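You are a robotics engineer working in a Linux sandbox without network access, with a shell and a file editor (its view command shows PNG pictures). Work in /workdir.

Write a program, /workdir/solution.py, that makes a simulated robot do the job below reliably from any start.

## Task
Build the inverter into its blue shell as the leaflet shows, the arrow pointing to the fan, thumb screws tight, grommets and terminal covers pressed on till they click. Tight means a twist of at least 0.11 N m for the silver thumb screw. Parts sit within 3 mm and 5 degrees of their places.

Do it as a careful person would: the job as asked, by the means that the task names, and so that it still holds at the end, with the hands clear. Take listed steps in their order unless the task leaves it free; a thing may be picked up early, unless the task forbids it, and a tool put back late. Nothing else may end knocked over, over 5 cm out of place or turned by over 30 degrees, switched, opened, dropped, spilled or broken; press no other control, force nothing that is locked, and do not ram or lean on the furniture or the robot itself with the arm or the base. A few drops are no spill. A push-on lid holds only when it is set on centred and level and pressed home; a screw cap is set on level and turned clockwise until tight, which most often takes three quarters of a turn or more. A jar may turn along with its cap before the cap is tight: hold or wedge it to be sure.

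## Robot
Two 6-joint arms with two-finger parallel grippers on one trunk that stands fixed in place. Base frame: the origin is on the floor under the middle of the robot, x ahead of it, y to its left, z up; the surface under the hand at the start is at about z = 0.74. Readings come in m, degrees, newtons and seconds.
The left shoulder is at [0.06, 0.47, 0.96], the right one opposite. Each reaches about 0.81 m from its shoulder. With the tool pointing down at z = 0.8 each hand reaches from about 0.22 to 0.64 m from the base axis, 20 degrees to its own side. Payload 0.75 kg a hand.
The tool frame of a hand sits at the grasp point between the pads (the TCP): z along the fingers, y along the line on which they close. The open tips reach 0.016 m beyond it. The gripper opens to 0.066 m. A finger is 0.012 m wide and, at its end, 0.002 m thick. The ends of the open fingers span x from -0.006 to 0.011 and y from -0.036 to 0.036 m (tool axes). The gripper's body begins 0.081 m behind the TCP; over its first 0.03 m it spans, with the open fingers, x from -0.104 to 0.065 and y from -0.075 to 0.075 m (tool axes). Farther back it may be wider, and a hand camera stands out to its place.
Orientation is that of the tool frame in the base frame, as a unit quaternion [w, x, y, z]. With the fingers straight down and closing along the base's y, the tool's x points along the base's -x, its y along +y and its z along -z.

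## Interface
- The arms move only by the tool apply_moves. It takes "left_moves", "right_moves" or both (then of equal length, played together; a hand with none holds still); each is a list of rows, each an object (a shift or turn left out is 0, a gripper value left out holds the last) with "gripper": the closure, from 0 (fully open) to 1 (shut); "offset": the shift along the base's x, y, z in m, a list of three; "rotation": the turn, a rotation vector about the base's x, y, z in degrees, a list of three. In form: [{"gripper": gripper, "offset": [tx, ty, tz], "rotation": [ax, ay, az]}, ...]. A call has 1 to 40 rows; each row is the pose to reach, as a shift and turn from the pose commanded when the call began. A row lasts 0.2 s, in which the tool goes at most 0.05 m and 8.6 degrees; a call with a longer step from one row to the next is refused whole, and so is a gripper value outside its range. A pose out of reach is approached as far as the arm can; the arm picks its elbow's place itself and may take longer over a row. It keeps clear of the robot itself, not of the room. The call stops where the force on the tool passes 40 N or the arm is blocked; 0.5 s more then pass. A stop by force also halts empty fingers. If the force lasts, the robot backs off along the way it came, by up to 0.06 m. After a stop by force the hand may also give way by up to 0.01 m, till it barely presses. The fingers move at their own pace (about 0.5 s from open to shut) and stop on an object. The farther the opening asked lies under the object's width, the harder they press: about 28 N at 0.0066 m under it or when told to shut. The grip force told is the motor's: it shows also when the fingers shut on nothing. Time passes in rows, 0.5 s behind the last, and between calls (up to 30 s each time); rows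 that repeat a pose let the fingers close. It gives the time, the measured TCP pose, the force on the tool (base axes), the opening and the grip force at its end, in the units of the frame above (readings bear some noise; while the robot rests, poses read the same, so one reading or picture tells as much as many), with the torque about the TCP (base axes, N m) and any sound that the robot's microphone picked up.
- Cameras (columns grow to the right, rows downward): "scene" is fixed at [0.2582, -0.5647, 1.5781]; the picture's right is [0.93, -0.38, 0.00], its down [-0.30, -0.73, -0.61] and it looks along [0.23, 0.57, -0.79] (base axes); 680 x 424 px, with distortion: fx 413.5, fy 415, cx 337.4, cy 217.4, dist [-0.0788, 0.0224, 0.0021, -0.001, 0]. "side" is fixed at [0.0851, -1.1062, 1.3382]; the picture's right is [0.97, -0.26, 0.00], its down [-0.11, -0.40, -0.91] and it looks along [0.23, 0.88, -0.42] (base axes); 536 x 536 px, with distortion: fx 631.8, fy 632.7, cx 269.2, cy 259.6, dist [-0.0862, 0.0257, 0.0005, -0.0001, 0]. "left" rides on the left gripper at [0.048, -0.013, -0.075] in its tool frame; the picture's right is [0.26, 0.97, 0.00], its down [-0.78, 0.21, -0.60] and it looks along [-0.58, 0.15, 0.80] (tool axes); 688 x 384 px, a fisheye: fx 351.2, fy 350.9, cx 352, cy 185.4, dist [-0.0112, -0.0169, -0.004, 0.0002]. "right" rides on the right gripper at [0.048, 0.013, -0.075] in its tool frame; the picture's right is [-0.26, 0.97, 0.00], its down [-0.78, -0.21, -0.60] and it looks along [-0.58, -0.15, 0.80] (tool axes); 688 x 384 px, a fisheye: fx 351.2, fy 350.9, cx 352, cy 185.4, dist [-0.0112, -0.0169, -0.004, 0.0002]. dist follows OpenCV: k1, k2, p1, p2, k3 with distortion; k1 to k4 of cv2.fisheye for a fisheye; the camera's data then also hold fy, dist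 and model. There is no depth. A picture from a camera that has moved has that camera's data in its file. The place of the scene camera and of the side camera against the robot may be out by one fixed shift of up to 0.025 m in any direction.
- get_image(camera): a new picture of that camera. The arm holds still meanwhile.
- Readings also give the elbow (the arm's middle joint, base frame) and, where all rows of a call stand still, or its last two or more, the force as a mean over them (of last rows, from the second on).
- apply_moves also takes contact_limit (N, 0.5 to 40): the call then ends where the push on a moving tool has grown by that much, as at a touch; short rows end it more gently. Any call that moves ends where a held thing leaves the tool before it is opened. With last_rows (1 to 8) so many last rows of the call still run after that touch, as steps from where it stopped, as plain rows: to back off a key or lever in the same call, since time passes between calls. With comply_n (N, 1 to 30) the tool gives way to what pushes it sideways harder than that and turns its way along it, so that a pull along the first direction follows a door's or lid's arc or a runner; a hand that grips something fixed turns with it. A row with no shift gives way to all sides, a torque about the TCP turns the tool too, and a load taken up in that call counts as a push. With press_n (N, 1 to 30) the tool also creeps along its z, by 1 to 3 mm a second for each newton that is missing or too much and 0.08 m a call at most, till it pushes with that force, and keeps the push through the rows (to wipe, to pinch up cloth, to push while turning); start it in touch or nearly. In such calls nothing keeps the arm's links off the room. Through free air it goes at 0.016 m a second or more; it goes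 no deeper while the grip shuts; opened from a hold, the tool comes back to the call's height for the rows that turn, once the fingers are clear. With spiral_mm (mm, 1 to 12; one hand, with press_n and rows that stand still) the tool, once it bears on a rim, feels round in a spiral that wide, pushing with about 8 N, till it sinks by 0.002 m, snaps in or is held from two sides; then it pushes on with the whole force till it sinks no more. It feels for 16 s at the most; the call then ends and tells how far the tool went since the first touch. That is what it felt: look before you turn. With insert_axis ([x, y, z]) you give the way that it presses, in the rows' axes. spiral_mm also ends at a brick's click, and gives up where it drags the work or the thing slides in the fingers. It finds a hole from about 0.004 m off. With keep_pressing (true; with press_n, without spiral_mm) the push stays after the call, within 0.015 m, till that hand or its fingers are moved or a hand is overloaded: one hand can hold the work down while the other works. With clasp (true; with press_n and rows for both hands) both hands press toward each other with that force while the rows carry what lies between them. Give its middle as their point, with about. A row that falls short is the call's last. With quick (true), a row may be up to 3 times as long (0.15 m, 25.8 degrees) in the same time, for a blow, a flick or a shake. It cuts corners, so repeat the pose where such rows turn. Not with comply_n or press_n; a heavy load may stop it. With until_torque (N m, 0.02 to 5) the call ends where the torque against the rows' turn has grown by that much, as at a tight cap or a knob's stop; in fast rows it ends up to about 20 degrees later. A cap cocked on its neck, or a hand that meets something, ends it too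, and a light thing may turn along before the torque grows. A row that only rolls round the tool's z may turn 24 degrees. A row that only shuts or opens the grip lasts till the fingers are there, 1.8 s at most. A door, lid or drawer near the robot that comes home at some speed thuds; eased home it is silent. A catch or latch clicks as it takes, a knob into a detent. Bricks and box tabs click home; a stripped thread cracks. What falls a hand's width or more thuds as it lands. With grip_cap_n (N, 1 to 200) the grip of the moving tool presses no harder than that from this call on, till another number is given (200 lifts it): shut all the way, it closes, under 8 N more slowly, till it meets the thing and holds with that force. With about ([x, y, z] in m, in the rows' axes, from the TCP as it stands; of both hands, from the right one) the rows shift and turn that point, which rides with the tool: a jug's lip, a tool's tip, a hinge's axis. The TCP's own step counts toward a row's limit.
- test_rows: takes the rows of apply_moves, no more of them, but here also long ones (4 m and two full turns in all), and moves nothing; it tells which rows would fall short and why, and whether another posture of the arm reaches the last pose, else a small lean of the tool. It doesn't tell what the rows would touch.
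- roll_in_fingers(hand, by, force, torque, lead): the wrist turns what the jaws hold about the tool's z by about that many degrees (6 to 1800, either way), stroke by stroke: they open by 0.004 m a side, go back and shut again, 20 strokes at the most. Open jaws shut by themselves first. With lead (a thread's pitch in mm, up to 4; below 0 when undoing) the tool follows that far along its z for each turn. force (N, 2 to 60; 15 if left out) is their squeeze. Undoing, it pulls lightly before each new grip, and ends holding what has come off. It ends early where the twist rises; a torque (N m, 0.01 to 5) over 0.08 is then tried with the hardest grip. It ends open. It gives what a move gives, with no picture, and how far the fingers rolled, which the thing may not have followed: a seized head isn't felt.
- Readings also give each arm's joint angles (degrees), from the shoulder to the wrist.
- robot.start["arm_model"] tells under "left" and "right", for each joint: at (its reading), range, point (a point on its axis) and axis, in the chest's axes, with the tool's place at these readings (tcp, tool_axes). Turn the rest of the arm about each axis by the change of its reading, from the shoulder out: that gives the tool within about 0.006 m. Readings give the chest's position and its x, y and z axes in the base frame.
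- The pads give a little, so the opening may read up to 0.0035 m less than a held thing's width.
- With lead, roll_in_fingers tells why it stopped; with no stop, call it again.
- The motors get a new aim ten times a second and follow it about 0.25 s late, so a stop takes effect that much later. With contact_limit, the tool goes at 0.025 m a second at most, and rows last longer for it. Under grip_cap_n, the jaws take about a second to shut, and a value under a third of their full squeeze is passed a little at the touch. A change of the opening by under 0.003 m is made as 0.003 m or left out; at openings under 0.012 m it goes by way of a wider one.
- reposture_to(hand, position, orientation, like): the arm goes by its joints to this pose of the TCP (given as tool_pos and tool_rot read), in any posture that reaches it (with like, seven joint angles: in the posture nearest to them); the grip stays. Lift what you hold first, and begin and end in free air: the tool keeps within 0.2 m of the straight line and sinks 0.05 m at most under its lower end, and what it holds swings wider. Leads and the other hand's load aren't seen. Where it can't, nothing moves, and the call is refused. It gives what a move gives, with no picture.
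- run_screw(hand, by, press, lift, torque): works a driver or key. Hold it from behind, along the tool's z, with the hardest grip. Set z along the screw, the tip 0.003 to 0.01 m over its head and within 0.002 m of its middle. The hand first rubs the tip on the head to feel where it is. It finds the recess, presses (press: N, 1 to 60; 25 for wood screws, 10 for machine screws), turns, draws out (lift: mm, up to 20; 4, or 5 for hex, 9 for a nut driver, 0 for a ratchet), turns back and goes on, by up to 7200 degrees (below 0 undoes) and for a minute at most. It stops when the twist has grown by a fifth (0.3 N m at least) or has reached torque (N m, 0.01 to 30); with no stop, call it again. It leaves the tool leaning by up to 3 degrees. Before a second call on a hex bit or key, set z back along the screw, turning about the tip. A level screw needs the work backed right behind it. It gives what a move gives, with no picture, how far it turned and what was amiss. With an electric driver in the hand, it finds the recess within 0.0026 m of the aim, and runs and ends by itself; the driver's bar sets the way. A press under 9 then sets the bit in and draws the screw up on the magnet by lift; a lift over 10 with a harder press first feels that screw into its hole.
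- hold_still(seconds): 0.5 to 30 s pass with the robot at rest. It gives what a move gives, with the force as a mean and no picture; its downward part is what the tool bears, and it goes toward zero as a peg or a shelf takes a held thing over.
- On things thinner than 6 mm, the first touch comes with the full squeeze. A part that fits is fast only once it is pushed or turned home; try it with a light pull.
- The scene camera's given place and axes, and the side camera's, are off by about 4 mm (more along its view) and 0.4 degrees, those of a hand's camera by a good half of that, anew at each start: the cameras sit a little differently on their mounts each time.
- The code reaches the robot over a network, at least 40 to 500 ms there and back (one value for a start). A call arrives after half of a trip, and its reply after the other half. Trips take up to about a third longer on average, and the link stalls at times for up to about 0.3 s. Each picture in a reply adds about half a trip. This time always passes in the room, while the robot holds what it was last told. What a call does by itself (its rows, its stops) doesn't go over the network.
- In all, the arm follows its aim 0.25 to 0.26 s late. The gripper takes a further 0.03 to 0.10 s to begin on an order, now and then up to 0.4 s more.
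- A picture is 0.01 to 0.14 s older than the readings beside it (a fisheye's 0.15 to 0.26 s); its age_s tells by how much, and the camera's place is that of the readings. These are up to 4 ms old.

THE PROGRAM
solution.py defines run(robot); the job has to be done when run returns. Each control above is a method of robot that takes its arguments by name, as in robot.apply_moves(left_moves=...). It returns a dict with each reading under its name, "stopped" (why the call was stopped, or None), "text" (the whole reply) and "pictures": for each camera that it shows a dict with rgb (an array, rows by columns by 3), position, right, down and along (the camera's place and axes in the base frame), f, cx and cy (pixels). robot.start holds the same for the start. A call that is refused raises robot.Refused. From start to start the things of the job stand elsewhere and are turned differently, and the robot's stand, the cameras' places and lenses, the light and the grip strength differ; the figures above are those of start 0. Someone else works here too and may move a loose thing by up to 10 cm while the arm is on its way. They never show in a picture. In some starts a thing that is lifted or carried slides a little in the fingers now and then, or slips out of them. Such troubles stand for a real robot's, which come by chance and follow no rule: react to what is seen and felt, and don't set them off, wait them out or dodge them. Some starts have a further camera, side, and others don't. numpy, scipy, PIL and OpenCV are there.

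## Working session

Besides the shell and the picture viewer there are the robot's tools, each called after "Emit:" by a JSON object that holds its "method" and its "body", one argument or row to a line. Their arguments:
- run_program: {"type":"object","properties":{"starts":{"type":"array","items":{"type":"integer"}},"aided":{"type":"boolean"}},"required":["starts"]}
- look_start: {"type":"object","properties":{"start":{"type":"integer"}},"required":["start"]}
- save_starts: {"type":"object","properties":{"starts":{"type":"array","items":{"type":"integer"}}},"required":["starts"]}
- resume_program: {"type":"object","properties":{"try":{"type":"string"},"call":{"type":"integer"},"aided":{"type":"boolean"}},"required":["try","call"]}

Start 0 reads:
time: 0.0
left_tool_pos: [0.2818, 0.0699, 1.0743]
left_tool_rot: [-0.003, 0.001, 1.0, 0.006]
left_contact_force: [0.2, -0.7, -0.1]
left_moment: [0.05, 0.04, -0.01]
left_finger_gap: 0.066
left_grasp_force: 0.1
left_joint angles: [61.0, 21.6, 0.0, 57.4, 0.1, 101.8, 60.9]
left_elbow: [0.1399, 0.325, 1.217]
right_tool_pos: [0.3603, -0.2121, 1.0137]
right_tool_rot: [-0.004, 0.0, 1.0, -0.004]
right_contact_force: [1.2, -0.1, -0.1]
right_moment: [0.0, -0.01, -0.01]
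right_finger_gap: 0.066
right_grasp_force: 0.1
right_joint angles: [40.7, 7.9, 0.0, 88.9, 0.0, 83.9, 40.6]
right_elbow: [0.1362, -0.405, 1.2489]
chest position: [-0.0, 0.0001, 0.9602]
chest axes: [[1.0, -0.0002, 0.0], [0.0002, 1.0, 0.0], [0.0, 0.0, 1.0]]
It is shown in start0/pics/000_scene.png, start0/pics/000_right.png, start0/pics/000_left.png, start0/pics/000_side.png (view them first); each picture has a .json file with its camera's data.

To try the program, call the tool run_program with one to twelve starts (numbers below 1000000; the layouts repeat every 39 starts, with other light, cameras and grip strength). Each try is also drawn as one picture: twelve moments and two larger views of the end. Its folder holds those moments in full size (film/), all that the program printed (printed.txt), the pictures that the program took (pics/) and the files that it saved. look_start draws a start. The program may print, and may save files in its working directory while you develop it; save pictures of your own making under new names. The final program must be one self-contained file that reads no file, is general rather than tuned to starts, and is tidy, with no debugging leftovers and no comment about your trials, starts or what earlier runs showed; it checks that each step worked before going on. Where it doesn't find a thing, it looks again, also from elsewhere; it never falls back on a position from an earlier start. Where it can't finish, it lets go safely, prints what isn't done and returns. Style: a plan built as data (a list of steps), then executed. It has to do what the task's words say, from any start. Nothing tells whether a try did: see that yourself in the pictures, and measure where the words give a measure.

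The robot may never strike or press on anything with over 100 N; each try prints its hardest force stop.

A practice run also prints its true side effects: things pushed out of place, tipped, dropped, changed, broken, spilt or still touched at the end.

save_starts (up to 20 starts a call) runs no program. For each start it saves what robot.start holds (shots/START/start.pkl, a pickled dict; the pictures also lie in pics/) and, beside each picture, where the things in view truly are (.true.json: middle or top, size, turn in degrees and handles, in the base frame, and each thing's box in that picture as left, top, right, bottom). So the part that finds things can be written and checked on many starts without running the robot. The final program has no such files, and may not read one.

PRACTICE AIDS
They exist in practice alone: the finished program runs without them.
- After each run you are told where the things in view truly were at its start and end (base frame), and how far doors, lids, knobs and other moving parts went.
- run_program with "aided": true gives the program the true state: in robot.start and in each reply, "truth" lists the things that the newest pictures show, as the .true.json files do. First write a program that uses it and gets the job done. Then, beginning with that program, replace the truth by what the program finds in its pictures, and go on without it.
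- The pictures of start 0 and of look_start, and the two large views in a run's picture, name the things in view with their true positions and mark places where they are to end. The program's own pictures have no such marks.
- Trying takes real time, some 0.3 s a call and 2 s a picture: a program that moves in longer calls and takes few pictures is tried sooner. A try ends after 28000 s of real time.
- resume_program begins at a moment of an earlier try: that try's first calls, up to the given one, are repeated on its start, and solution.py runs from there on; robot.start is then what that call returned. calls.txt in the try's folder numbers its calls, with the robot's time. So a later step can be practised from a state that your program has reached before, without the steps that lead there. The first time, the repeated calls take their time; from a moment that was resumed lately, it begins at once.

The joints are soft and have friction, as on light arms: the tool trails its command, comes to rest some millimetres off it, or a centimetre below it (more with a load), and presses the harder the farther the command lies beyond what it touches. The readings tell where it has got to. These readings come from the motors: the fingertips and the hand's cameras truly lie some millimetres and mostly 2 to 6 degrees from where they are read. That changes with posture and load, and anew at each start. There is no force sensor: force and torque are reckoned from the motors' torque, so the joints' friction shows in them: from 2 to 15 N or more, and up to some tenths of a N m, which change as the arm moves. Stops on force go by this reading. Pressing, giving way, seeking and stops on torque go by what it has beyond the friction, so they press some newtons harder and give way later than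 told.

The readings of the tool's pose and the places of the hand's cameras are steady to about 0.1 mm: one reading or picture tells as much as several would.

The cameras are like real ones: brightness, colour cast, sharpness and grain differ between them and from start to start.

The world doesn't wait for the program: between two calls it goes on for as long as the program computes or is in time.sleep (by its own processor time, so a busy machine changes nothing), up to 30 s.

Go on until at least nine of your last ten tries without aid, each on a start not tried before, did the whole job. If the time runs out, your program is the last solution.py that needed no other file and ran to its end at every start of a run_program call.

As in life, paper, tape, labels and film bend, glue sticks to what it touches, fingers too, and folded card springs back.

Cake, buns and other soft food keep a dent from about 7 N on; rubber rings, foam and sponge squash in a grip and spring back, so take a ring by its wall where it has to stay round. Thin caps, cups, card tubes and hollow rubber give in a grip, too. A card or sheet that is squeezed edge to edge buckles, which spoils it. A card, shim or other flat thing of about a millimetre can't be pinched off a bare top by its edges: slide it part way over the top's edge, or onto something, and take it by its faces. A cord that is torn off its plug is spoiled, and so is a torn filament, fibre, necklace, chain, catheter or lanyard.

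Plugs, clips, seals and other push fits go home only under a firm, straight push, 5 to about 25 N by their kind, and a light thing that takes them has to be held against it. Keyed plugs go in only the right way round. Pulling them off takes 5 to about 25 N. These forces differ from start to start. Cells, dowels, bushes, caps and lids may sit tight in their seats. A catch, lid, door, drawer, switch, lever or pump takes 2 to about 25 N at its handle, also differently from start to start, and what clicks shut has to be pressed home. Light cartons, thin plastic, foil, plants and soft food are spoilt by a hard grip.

```bash
cd /workdir; ls -laR . | head -60; nproc; free -g; python3 -V; python3 -c "import cv2, scipy, numpy; print(cv2.__version__, scipy.__version__, numpy.__version__)"; pip list 2>/dev/null
```

```text
.:
total 16
drwxr-xr-x  4 agent agent 4096 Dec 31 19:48 .
drwxr-xr-x 22 root  root  4096 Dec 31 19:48 ..
drwxr-xr-x  2 agent agent 4096 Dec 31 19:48 pics
drwxr-xr-x  3 agent agent 4096 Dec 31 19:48 start0

./pics:
total 8
drwxr-xr-x 2 agent agent 4096 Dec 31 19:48 .
drwxr-xr-x 4 agent agent 4096 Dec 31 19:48 ..

./start0:
total 12
drwxr-xr-x 3 agent agent 4096 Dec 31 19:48 .
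drwxr-xr-x 4 agent agent 4096 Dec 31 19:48 ..
drwxr-xr-x 2 agent agent 4096 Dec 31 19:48 pics

./start0/pics:
total 1656
drwxr-xr-x 2 agent agent   4096 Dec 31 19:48 .
drwxr-xr-x 3 agent agent   4096 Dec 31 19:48 ..
-rw-r--r-- 1 agent agent    275 Jan  1  1970 000_left.json
-rw-r--r-- 1 agent agent 410246 Jan  1  1970 000_left.png
-rw-r--r-- 1 agent agent    277 Jan  1  1970 000_right.json
-rw-r--r-- 1 agent agent 412633 Jan  1  1970 000_right.png
-rw-r--r-- 1 agent agent    274 Jan  1  1970 000_scene.json
-rw-r--r-- 1 agent agent 480266 Jan  1  1970 000_scene.png
-rw-r--r-- 1 agent agent    278 Jan  1  1970 000_side.json
-rw-r--r-- 1 agent agent 359800 Jan  1  1970 000_side.png
2
               total        used        free      shared  buff/cache   available
Mem:               3           0           3           0           0           3
Swap:              0           0           0
Python 3.13.15
4.12.0 1.16.1 2.3.5
```

View /workdir/start0/pics/000_scene.png

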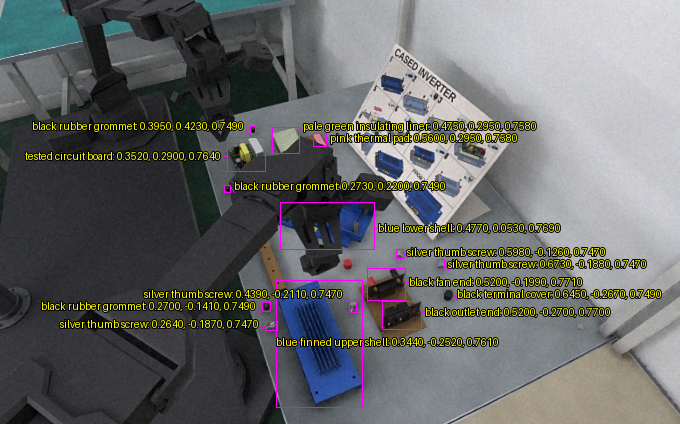

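View /workdir/start0/pics/000_right.png

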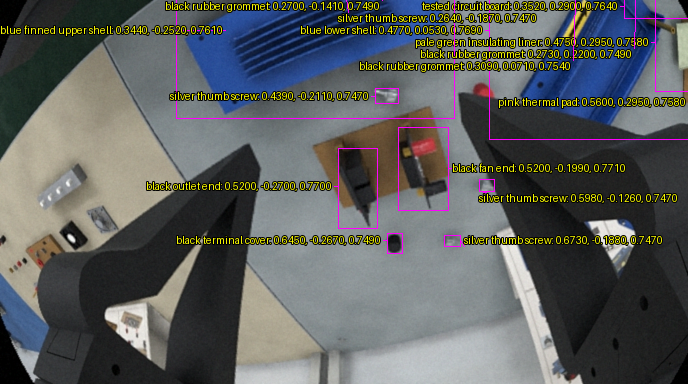

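View /workdir/start0/pics/000_left.png

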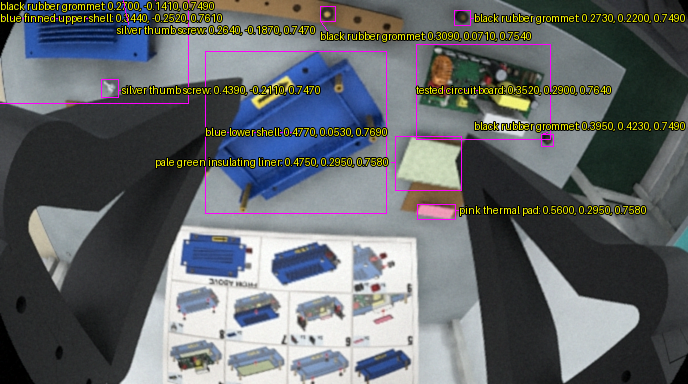

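View /workdir/start0/pics/000_side.png

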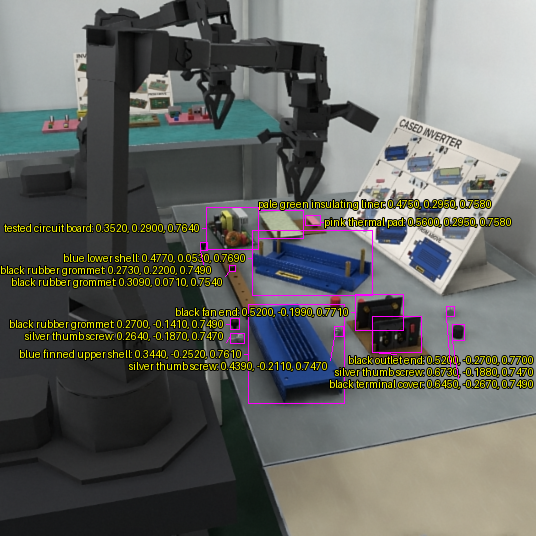

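Emit:
{"method": "save_starts", "body": {
  "starts": [0,1,2,3,4,5,6,7,8,9,10,11,12,13,14,15,16,17,18,19]
}}

```text
shots/0: start.pkl, pics/000_scene.true.json, pics/000_right.true.json, pics/000_left.true.json, pics/000_side.true.json
shots/1: start.pkl, pics/000_scene.true.json, pics/000_right.true.json, pics/000_left.true.json, pics/000_side.true.json
shots/2: start.pkl, pics/000_scene.true.json, pics/000_right.true.json, pics/000_left.true.json, pics/000_side.true.json
shots/3: start.pkl, pics/000_scene.true.json, pics/000_right.true.json, pics/000_left.true.json, pics/000_side.true.json
shots/4: start.pkl, pics/000_scene.true.json, pics/000_right.true.json, pics/000_left.true.json, pics/000_side.true.json
shots/5: start.pkl, pics/000_scene.true.json, pics/000_right.true.json, pics/000_left.true.json, pics/000_side.true.json
shots/6: start.pkl, pics/000_scene.true.json, pics/000_right.true.json, pics/000_left.true.json, pics/000_side.true.json
shots/7: start.pkl, pics/000_scene.true.json, pics/000_right.true.json, pics/000_left.true.json, pics/000_side.true.json
shots/8: start.pkl, pics/000_scene.true.json, pics/000_right.true.json, pics/000_left.true.json, pics/000_side.true.json
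shots/9: start.pkl, pics/000_scene.true.json, pics/000_right.true.json, pics/000_left.true.json, pics/000_side.true.json
shots/10: start.pkl, pics/000_scene.true.json, pics/000_right.true.json, pics/000_left.true.json, pics/000_side.true.json
shots/11: start.pkl, pics/000_scene.true.json, pics/000_right.true.json, pics/000_left.true.json, pics/000_side.true.json
shots/12: start.pkl, pics/000_scene.true.json, pics/000_right.true.json, pics/000_left.true.json, pics/000_side.true.json
shots/13: start.pkl, pics/000_scene.true.json, pics/000_right.true.json, pics/000_left.true.json, pics/000_side.true.json
shots/14: start.pkl, pics/000_scene.true.json, pics/000_right.true.json, pics/000_left.true.json, pics/000_side.true.json
shots/15: start.pkl, pics/000_scene.true.json, pics/000_right.true.json, pics/000_left.true.json, pics/000_side.true.json
shots/16: start.pkl, pics/000_scene.true.json, pics/000_right.true.json, pics/000_left.true.json, pics/000_side.true.json
shots/17: start.pkl, pics/000_scene.true.json, pics/000_right.true.json, pics/000_left.true.json, pics/000_side.true.json
shots/18: start.pkl, pics/000_scene.true.json, pics/000_right.true.json, pics/000_left.true.json, pics/000_side.true.json
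shots/19: start.pkl, pics/000_scene.true.json, pics/000_right.true.json, pics/000_left.true.json, pics/000_side.true.json
```

```bash
cd /workdir; cat start0/pics/*.json; ls -R shots | head -40
```

```text
{"position": [0.2328, 0.0557, 1.1502], "right": [-0.2549, 0.9668, 0.0135], "down": [0.7794, 0.1971, 0.5947], "along": [0.5724, 0.1621, -0.8038], "f": 351.2, "cx": 352.0, "cy": 185.4, "fy": 350.9, "dist": [-0.0112, -0.0169, -0.004, 0.0002], "model": "fisheye", "age_s": 0.205}{"position": [0.3127, -0.1982, 1.0891], "right": [0.2547, 0.967, -0.0093], "down": [0.7798, -0.1997, 0.5933], "along": [0.5719, -0.1585, -0.8049], "f": 351.2, "cx": 352.0, "cy": 185.4, "fy": 350.9, "dist": [-0.0112, -0.0169, -0.004, 0.0002], "model": "fisheye", "age_s": 0.187}{"position": [0.2582, -0.5647, 1.5781], "right": [0.9258, -0.378, 0.0], "down": [-0.2984, -0.731, -0.6137], "along": [0.2319, 0.5681, -0.7896], "f": 413.5, "cx": 337.4, "cy": 217.4, "fy": 415.0, "dist": [-0.0788, 0.0224, 0.0021, -0.001, 0], "model": "radial", "age_s": 0.04}{"position": [0.0851, -1.1062, 1.3382], "right": [0.9669, -0.2552, 0.0], "down": [-0.1061, -0.4018, -0.9096], "along": [0.2321, 0.8794, -0.4156], "f": 631.8, "cx": 269.2, "cy": 259.6, "fy": 632.7, "dist": [-0.0862, 0.0257, 0.0005, -0.0001, 0], "model": "radial", "age_s": 0.019}shots:
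0
1
10
11
12
13
14
15
16
17
18
19
2
3
4
5
6
7
8
9

shots/0:
pics
start.pkl

shots/0/pics:
000_left.json
000_left.png
000_left.true.json
000_right.json
000_right.png
000_right.true.json
000_scene.json
000_scene.png
000_scene.true.json
000_side.json
000_side.png
000_side.true.json
```

```bash
cd /workdir; cat shots/0/pics/000_scene.true.json; echo; python3 -c "
import pickle
d=pickle.load(open('shots/0/start.pkl','rb'))
for k,v in d.items():
    if k=='pictures':
        for c,p in v.items(): print(c,{a:(b.shape if hasattr(b,'shape') and a=='rgb' else b) for a,b in p.items()})
    else: print(k,repr(v))
"
```

```text
{"time_s": 0.0, "things": [{"name": "blue lower shell", "centre": [0.477, 0.053, 0.769], "size": [0.236, 0.144, 0.059], "yaw": -45.0, "tilt": 0, "foot_top_z": [0.74, 0.799], "box": [280, 202, 374, 249]}, {"name": "pale green insulating liner", "centre": [0.475, 0.295, 0.758], "size": [0.167, 0.068, 0.004], "yaw": -90.0, "tilt": 0, "foot_top_z": [0.756, 0.76], "box": [272, 127, 299, 153]}, {"name": "tested circuit board", "centre": [0.352, 0.29, 0.764], "size": [0.082, 0.168, 0.048], "yaw": 5.0, "tilt": 0, "foot_top_z": [0.74, 0.788], "box": [227, 137, 265, 171]}, {"name": "pink thermal pad", "centre": [0.56, 0.295, 0.758], "size": [0.06, 0.02, 0.003], "yaw": -90.0, "tilt": 0, "foot_top_z": [0.756, 0.759], "box": [313, 133, 326, 146]}, {"name": "blue finned upper shell", "centre": [0.344, -0.252, 0.761], "size": [0.236, 0.092, 0.042], "yaw": -90.0, "tilt": 0, "foot_top_z": [0.74, 0.782], "box": [276, 280, 362, 407]}, {"name": "black fan end", "centre": [0.52, -0.199, 0.771], "size": [0.085, 0.055, 0.039], "yaw": 180.0, "tilt": 88, "foot_top_z": [0.742, 0.799], "box": [367, 268, 405, 300]}, {"name": "black outlet end", "centre": [0.52, -0.27, 0.77], "size": [0.085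, 0.055, 0.024], "yaw": 0.0, "tilt": 87, "foot_top_z": [0.742, 0.798], "box": [382, 301, 421, 329]}, {"name": "black rubber grommet", "centre": [0.395, 0.423, 0.749], "size": [0.015, 0.015, 0.017], "yaw": 57.0, "tilt": 0, "foot_top_z": [0.74, 0.757], "box": [250, 126, 255, 133]}, {"name": "silver thumb screw", "centre": [0.439, -0.211, 0.747], "size": [0.015, 0.015, 0.022], "yaw": -124.0, "tilt": 90, "foot_top_z": [0.74, 0.755], "box": [349, 301, 356, 312]}, {"name": "black rubber grommet", "centre": [0.27, -0.141, 0.749], "size": [0.015, 0.015, 0.017], "yaw": 172.0, "tilt": 0, "foot_top_z": [0.74, 0.757], "box": [262, 302, 270, 311]}, {"name": "silver thumb screw", "centre": [0.264, -0.187, 0.747], "size": [0.015, 0.015, 0.022], "yaw": -174.0, "tilt": 90, "foot_top_z": [0.74, 0.755], "box": [265, 321, 277, 330]}, {"name": "black rubber grommet", "centre": [0.273, 0.22, 0.749], "size": [0.015, 0.015, 0.017], "yaw": 153.0, "tilt": 0, "foot_top_z": [0.74, 0.757], "box": [224, 185, 230, 192]}, {"name": "silver thumb screw", "centre": [0.673, -0.188, 0.747], "size": [0.015, 0.015, 0.022], "yaw": 66.0, "tilt": 90, "foot_top_z": [0.74, 0.755], "box": [437, 259, 444, 269]}, {"name": "black rubber grommet", "centre": [0.309, 0.071, 0.754], "size": [0.015, 0.015, 0.017], "yaw": 85.0, "tilt": 0, "foot_top_z": [0.746, 0.763]}, {"name": "silver thumb screw", "centre": [0.598, -0.126, 0.747], "size": [0.015, 0.015, 0.022], "yaw": 60.0, "tilt": 90, "foot_top_z": [0.74, 0.755], "box": [396, 249, 403, 258]}, {"name": "black terminal cover", "centre": [0.645, -0.267, 0.749], "size": [0.019, 0.019, 0.019], "yaw": -41.0, "tilt": 0, "foot_top_z": [0.74, 0.759], "box": [443, 289, 453, 301]}]}
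stopped None
text 'time: 0.0\nleft_tool_pos: [0.2818, 0.0699, 1.0743]\nleft_tool_rot: [-0.003, 0.001, 1.0, 0.006]\nleft_contact_force: [0.2, -0.7, -0.1]\nleft_moment: [0.05, 0.04, -0.01]\nleft_finger_gap: 0.066\nleft_grasp_force: 0.1\nleft_joint angles: [61.0, 21.6, 0.0, 57.4, 0.1, 101.8, 60.9]\nleft_elbow: [0.1399, 0.325, 1.217]\nright_tool_pos: [0.3603, -0.2121, 1.0137]\nright_tool_rot: [-0.004, 0.0, 1.0, -0.004]\nright_contact_force: [1.2, -0.1, -0.1]\nright_moment: [0.0, -0.01, -0.01]\nright_finger_gap: 0.066\nright_grasp_force: 0.1\nright_joint angles: [40.7, 7.9, 0.0, 88.9, 0.0, 83.9, 40.6]\nright_elbow: [0.1362, -0.405, 1.2489]\nchest position: [-0.0, 0.0001, 0.9602]\nchest axes: [[1.0, -0.0002, 0.0], [0.0002, 1.0, 0.0], [0.0, 0.0, 1.0]]'
time 0.0
left_tool_pos [0.2818, 0.0699, 1.0743]
left_tool_rot [-0.003, 0.001, 1.0, 0.006]
left_contact_force [0.2, -0.7, -0.1]
left_moment [0.05, 0.04, -0.01]
left_finger_gap 0.066
left_grasp_force 0.1
left_joint angles [61.0, 21.6, 0.0, 57.4, 0.1, 101.8, 60.9]
left_elbow [0.1399, 0.325, 1.217]
right_tool_pos [0.3603, -0.2121, 1.0137]
right_tool_rot [-0.004, 0.0, 1.0, -0.004]
right_contact_force [1.2, -0.1, -0.1]
right_moment [0.0, -0.01, -0.01]
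right_finger_gap 0.066
right_grasp_force 0.1
right_joint angles [40.7, 7.9, 0.0, 88.9, 0.0, 83.9, 40.6]
right_elbow [0.1362, -0.405, 1.2489]
chest position [-0.0, 0.0001, 0.9602]
chest axes [[1.0, -0.0002, 0.0], [0.0002, 1.0, 0.0], [0.0, 0.0, 1.0]]
scene {'position': array([ 0.2582, -0.5647,  1.5781]), 'right': array([ 0.9258, -0.378 ,  0.    ]), 'down': array([-0.2984, -0.731 , -0.6137]), 'along': array([ 0.2319,  0.5681, -0.7896]), 'f': 413.5, 'cx': 337.4, 'cy': 217.4, 'fy': 415.0, 'dist': array([-0.0788,  0.0224,  0.0021, -0.001 ,  0.    ]), 'model': 'radial', 'age_s': 0.04, 'rgb': (424, 680, 3)}
right {'position': array([ 0.3127, -0.1982,  1.0891]), 'right': array([ 0.2547,  0.967 , -0.0093]), 'down': array([ 0.7798, -0.1997,  0.5933]), 'along': array([ 0.5719, -0.1585, -0.8049]), 'f': 351.2, 'cx': 352.0, 'cy': 185.4, 'fy': 350.9, 'dist': array([-0.0112, -0.0169, -0.004 ,  0.0002]), 'model': 'fisheye', 'age_s': 0.187, 'rgb': (384, 688, 3)}
left {'position': array([0.2328, 0.0557, 1.1502]), 'right': array([-0.2549,  0.9668,  0.0135]), 'down': array([0.7794, 0.1971, 0.5947]), 'along': array([ 0.5724,  0.1621, -0.8038]), 'f': 351.2, 'cx': 352.0, 'cy': 185.4, 'fy': 350.9, 'dist': array([-0.0112, -0.0169, -0.004 ,  0.0002]), 'model': 'fisheye', 'age_s': 0.205, 'rgb': (384, 688, 3)}
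side {'position': array([ 0.0851, -1.1062,  1.3382]), 'right': array([ 0.9669, -0.2552,  0.    ]), 'down': array([-0.1061, -0.4018, -0.9096]), 'along': array([ 0.2321,  0.8794, -0.4156]), 'f': 631.8, 'cx': 269.2, 'cy': 259.6, 'fy': 632.7, 'dist': array([-0.0862,  0.0257,  0.0005, -0.0001,  0.    ]), 'model': 'radial', 'age_s': 0.019, 'rgb': (536, 536, 3)}
arm_model {'left': {'at': [60.99, 21.6, 0.0, 57.44, 0.05, 101.8, 60.86], 'range': [[-175.0, 175.0], [-104.0, 70.0], [0.0, 0.0], [2.0, 178.0], [-175.0, 175.0], [-105.0, 126.0], [-175.0, 175.0]], 'point': [[0.06, 0.47, -0.0481], [0.06, 0.47, 0.0], [0.06, 0.47, 0.0], [0.1404, 0.325, 0.257], [0.2356, 0.1533, 0.2951], [0.2833, 0.0675, 0.3141], [0.2824, 0.0687, 0.2094]], 'axis': [[0.0, 0.0, -1.0], [0.8745, 0.485, 0.0], [0.0, 0.0, 0.0], [0.8745, 0.485, 0.0], [-0.4761, 0.8585, -0.1903], [0.8746, 0.4849, -0.0009], [0.0077, -0.0122, 0.9999]], 'slides': [False, False, False, False, False, False, False], 'tcp': [0.2818, 0.0699, 0.1144], 'tool_axes': [[-1.0, 0.0015, 0.007], [0.0016, 0.9999, 0.0122], [-0.007, 0.0122, -0.9999]]}, 'right': {'at': [40.68, 7.92, 0.0, 88.86, -0.05, 83.9, 40.6], 'range': [[-175.0, 175.0], [-104.0, 70.0], [0.0, 0.0], [2.0, 178.0], [-175.0, 175.0], [-105.0, 126.0], [-175.0, 175.0]], 'point': [[0.06, -0.47, -0.048], [0.06, -0.47, 0.0], [0.06, -0.47, 0.0], [0.1361, -0.4046, 0.2889], [0.2867, -0.2751, 0.2653], [0.362, -0.2104, 0.2536], [0.3611, -0.2113, 0.1488]], 'axis': [[0.0, 0.0, 1.0], [-0.6519, 0.7583, 0.0], [0.0, 0.0, 0.0], [-0.6519, 0.7583, 0.0], [0.753, 0.6473, -0.1179], [-0.6519, 0.7583, -0.0008], [-0.0084, -0.0084, -0.9999]], 'slides': [False, False, False, False, False, False, False], 'tcp': [0.3604, -0.2121, 0.0538], 'tool_axes': [[-1.0, -0.0007, 0.0076], [-0.0008, 1.0, -0.0084], [-0.0076, -0.0084, -0.9999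]]}}
```

```bash
cd /workdir; mkdir -p v; python3 -c "
import cv2
im=cv2.imread('shots/0/pics/000_scene.png')
cv2.imwrite('v/a.png',cv2.resize(im[30:424,190:540],None,fx=3.5,fy=3.5,interpolation=cv2.INTER_CUBIC))
im=cv2.imread('shots/0/pics/000_left.png')
cv2.imwrite('v/b.png',cv2.resize(im,None,fx=2.5,fy=2.5,interpolation=cv2.INTER_CUBIC))
"
```

```text
(no output)
```

View /workdir/v/a.png

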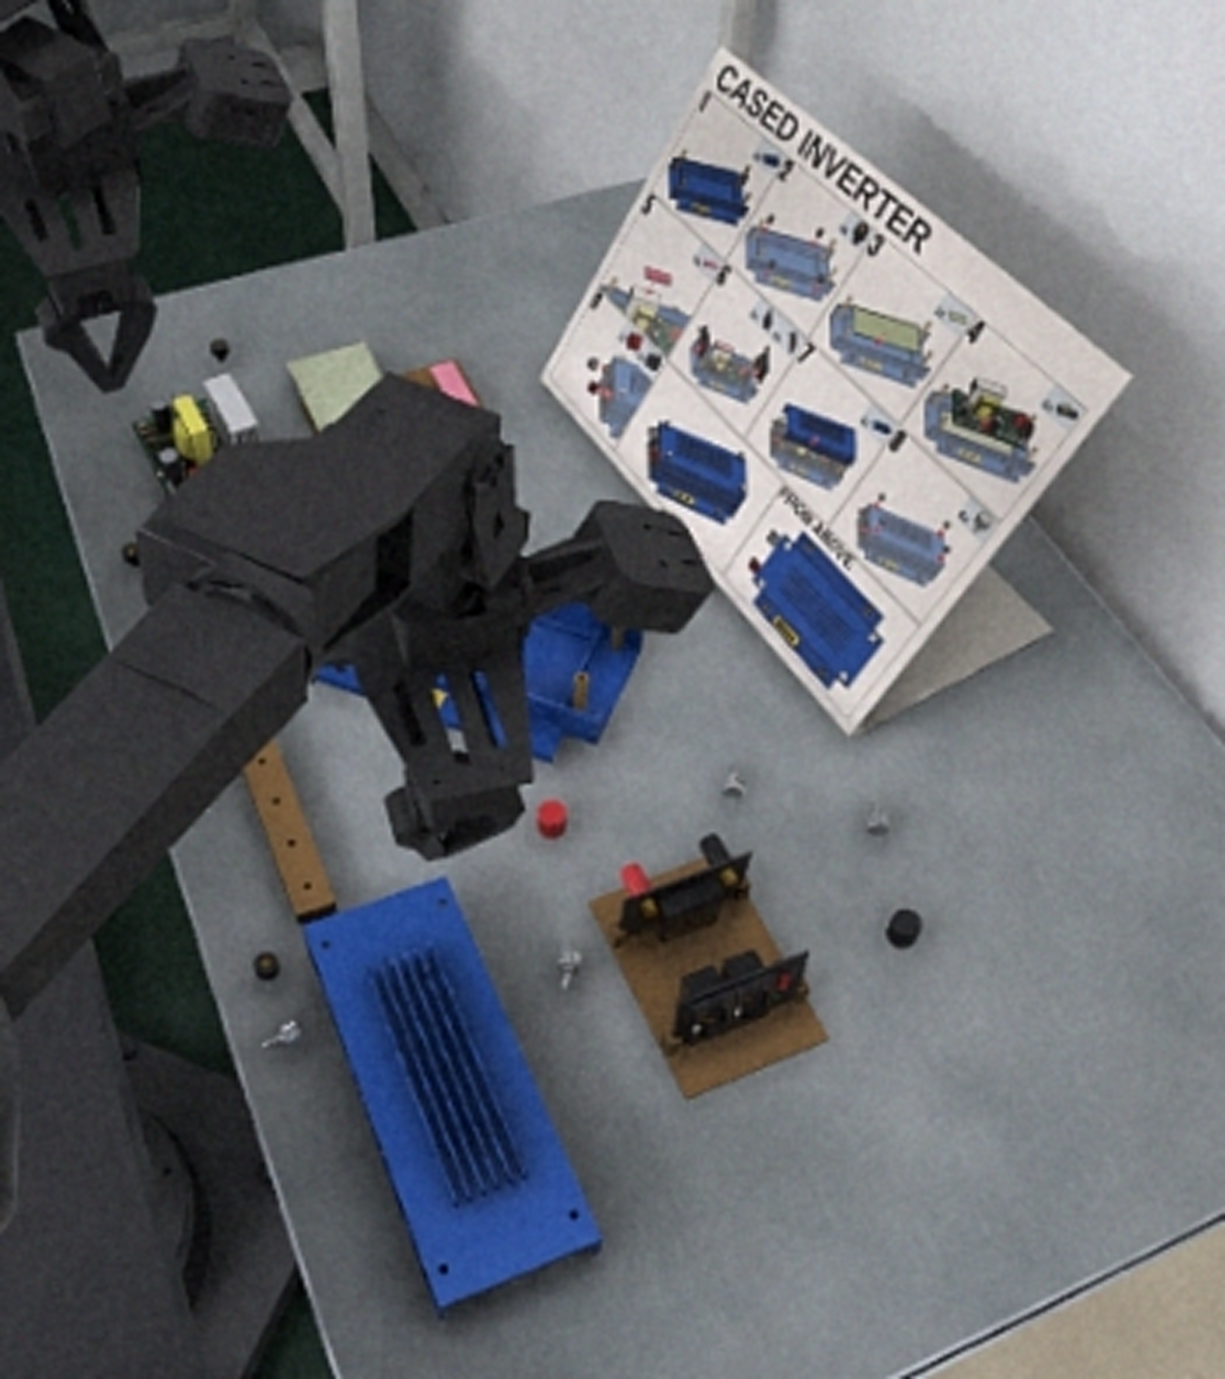

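View /workdir/v/b.png

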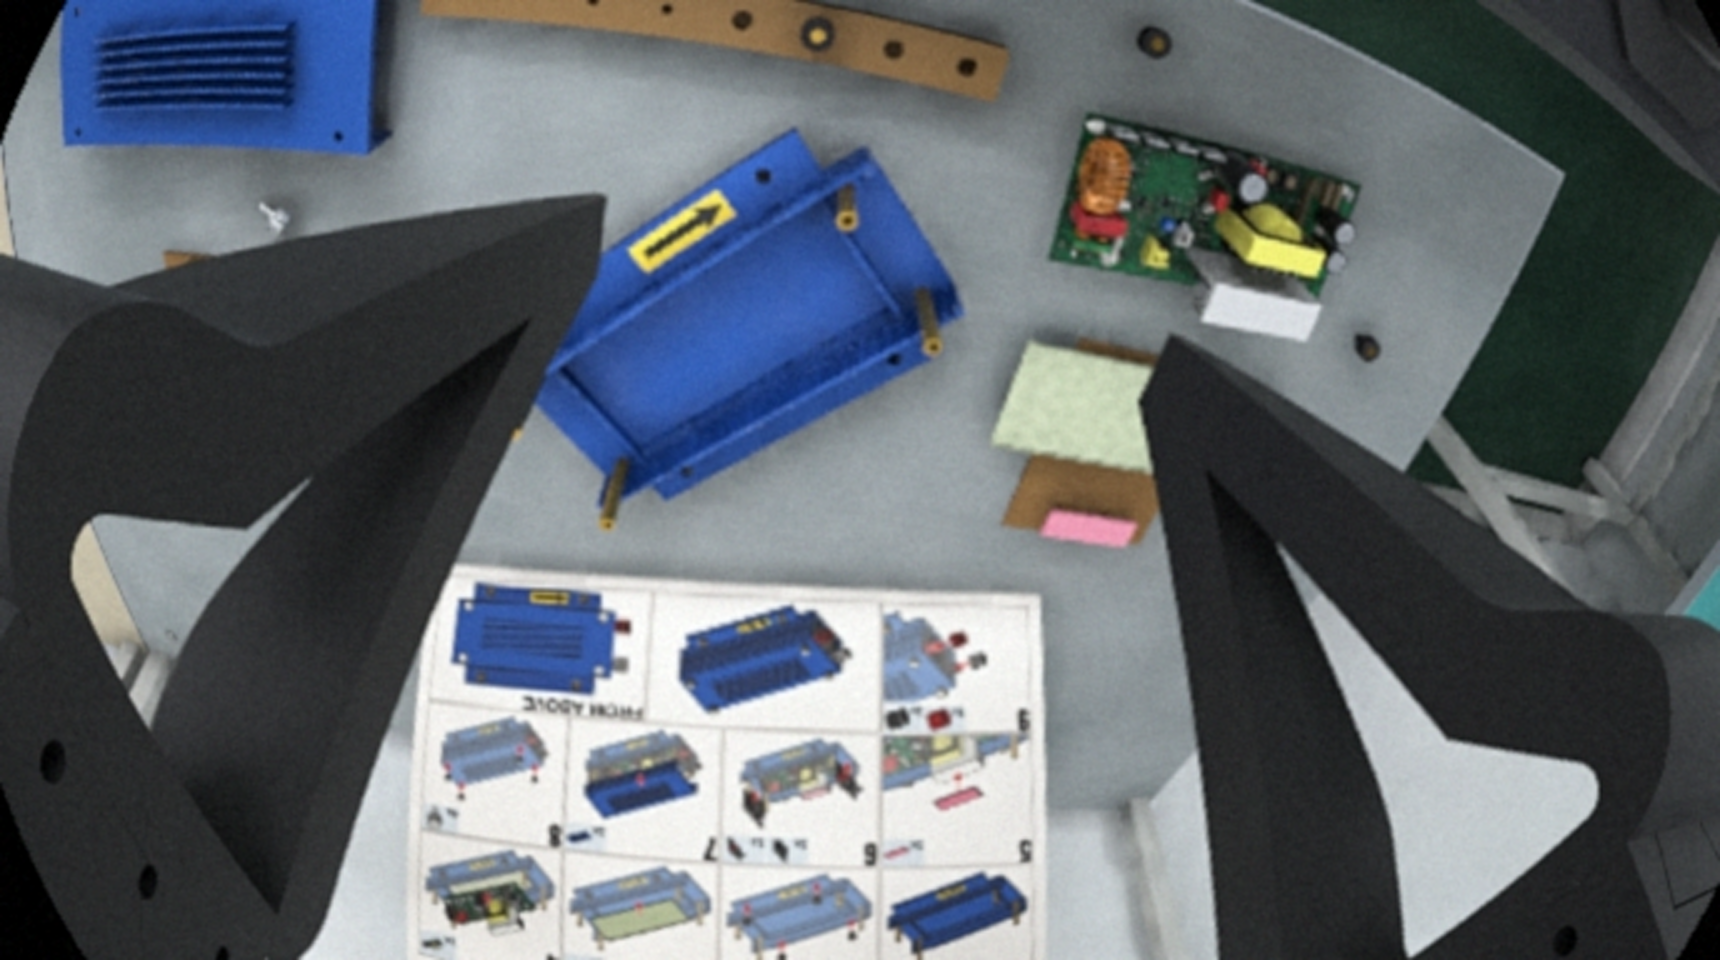

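Emit:
{"method": "save_starts", "body": {
  "starts": [20,21,22,23,24,25,26,27,28,29,30,31,32,33,34,35,36,37,38]
}}

```text
shots/20: start.pkl, pics/000_scene.true.json, pics/000_right.true.json, pics/000_left.true.json, pics/000_side.true.json
shots/21: start.pkl, pics/000_scene.true.json, pics/000_right.true.json, pics/000_left.true.json, pics/000_side.true.json
shots/22: start.pkl, pics/000_scene.true.json, pics/000_right.true.json, pics/000_left.true.json, pics/000_side.true.json
shots/23: start.pkl, pics/000_scene.true.json, pics/000_right.true.json, pics/000_left.true.json, pics/000_side.true.json
shots/24: start.pkl, pics/000_scene.true.json, pics/000_right.true.json, pics/000_left.true.json, pics/000_side.true.json
shots/25: start.pkl, pics/000_scene.true.json, pics/000_right.true.json, pics/000_left.true.json, pics/000_side.true.json
shots/26: start.pkl, pics/000_scene.true.json, pics/000_right.true.json, pics/000_left.true.json, pics/000_side.true.json
shots/27: start.pkl, pics/000_scene.true.json, pics/000_right.true.json, pics/000_left.true.json, pics/000_side.true.json
shots/28: start.pkl, pics/000_scene.true.json, pics/000_right.true.json, pics/000_left.true.json, pics/000_side.true.json
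shots/29: start.pkl, pics/000_scene.true.json, pics/000_right.true.json, pics/000_left.true.json, pics/000_side.true.json
shots/30: start.pkl, pics/000_scene.true.json, pics/000_right.true.json, pics/000_left.true.json, pics/000_side.true.json
shots/31: start.pkl, pics/000_scene.true.json, pics/000_right.true.json, pics/000_left.true.json, pics/000_side.true.json
shots/32: start.pkl, pics/000_scene.true.json, pics/000_right.true.json, pics/000_left.true.json, pics/000_side.true.json
shots/33: start.pkl, pics/000_scene.true.json, pics/000_right.true.json, pics/000_left.true.json, pics/000_side.true.json
shots/34: start.pkl, pics/000_scene.true.json, pics/000_right.true.json, pics/000_left.true.json, pics/000_side.true.json
shots/35: start.pkl, pics/000_scene.true.json, pics/000_right.true.json, pics/000_left.true.json, pics/000_side.true.json
shots/36: start.pkl, pics/000_scene.true.json, pics/000_right.true.json, pics/000_left.true.json, pics/000_side.true.json
shots/37: start.pkl, pics/000_scene.true.json, pics/000_right.true.json, pics/000_left.true.json, pics/000_side.true.json
shots/38: start.pkl, pics/000_scene.true.json, pics/000_right.true.json, pics/000_left.true.json, pics/000_side.true.json
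```

```bash
cd /workdir; cat > mont.py <<'E'
import cv2,sys,numpy as np
def montage(files,out,cols,scale=1.0,labels=None):
    ims=[]
    for i,f in enumerate(files):
        im=cv2.imread(f) if isinstance(f,str) else f
        if im is None: continue
        im=cv2.resize(im,None,fx=scale,fy=scale,interpolation=cv2.INTER_AREA if scale<1 else cv2.INTER_CUBIC)
        cv2.putText(im,labels[i] if labels else (f[-28:] if isinstance(f,str) else str(i)),(3,14),cv2.FONT_HERSHEY_SIMPLEX,0.5,(0,255,255),1)
        ims.append(im)
    h=max(i.shape[0] for i in ims); w=max(i.shape[1] for i in ims)
    rows=(len(ims)+cols-1)//cols
    o=np.zeros((rows*h,cols*w,3),np.uint8)
    for k,im in enumerate(ims):
        r,c=divmod(k,cols); o[r*h:r*h+im.shape[0],c*w:c*w+im.shape[1]]=im
    cv2.imwrite(out,o)
if __name__=='__main__':
    montage(sys.argv[4:],sys.argv[1],int(sys.argv[2]),float(sys.argv[3]))
E
python3 mont.py v/a.png 3 1 shots/{1,2,3,4,5,6,7,8,9}/pics/000_scene.png
```

```text
(no output)
```

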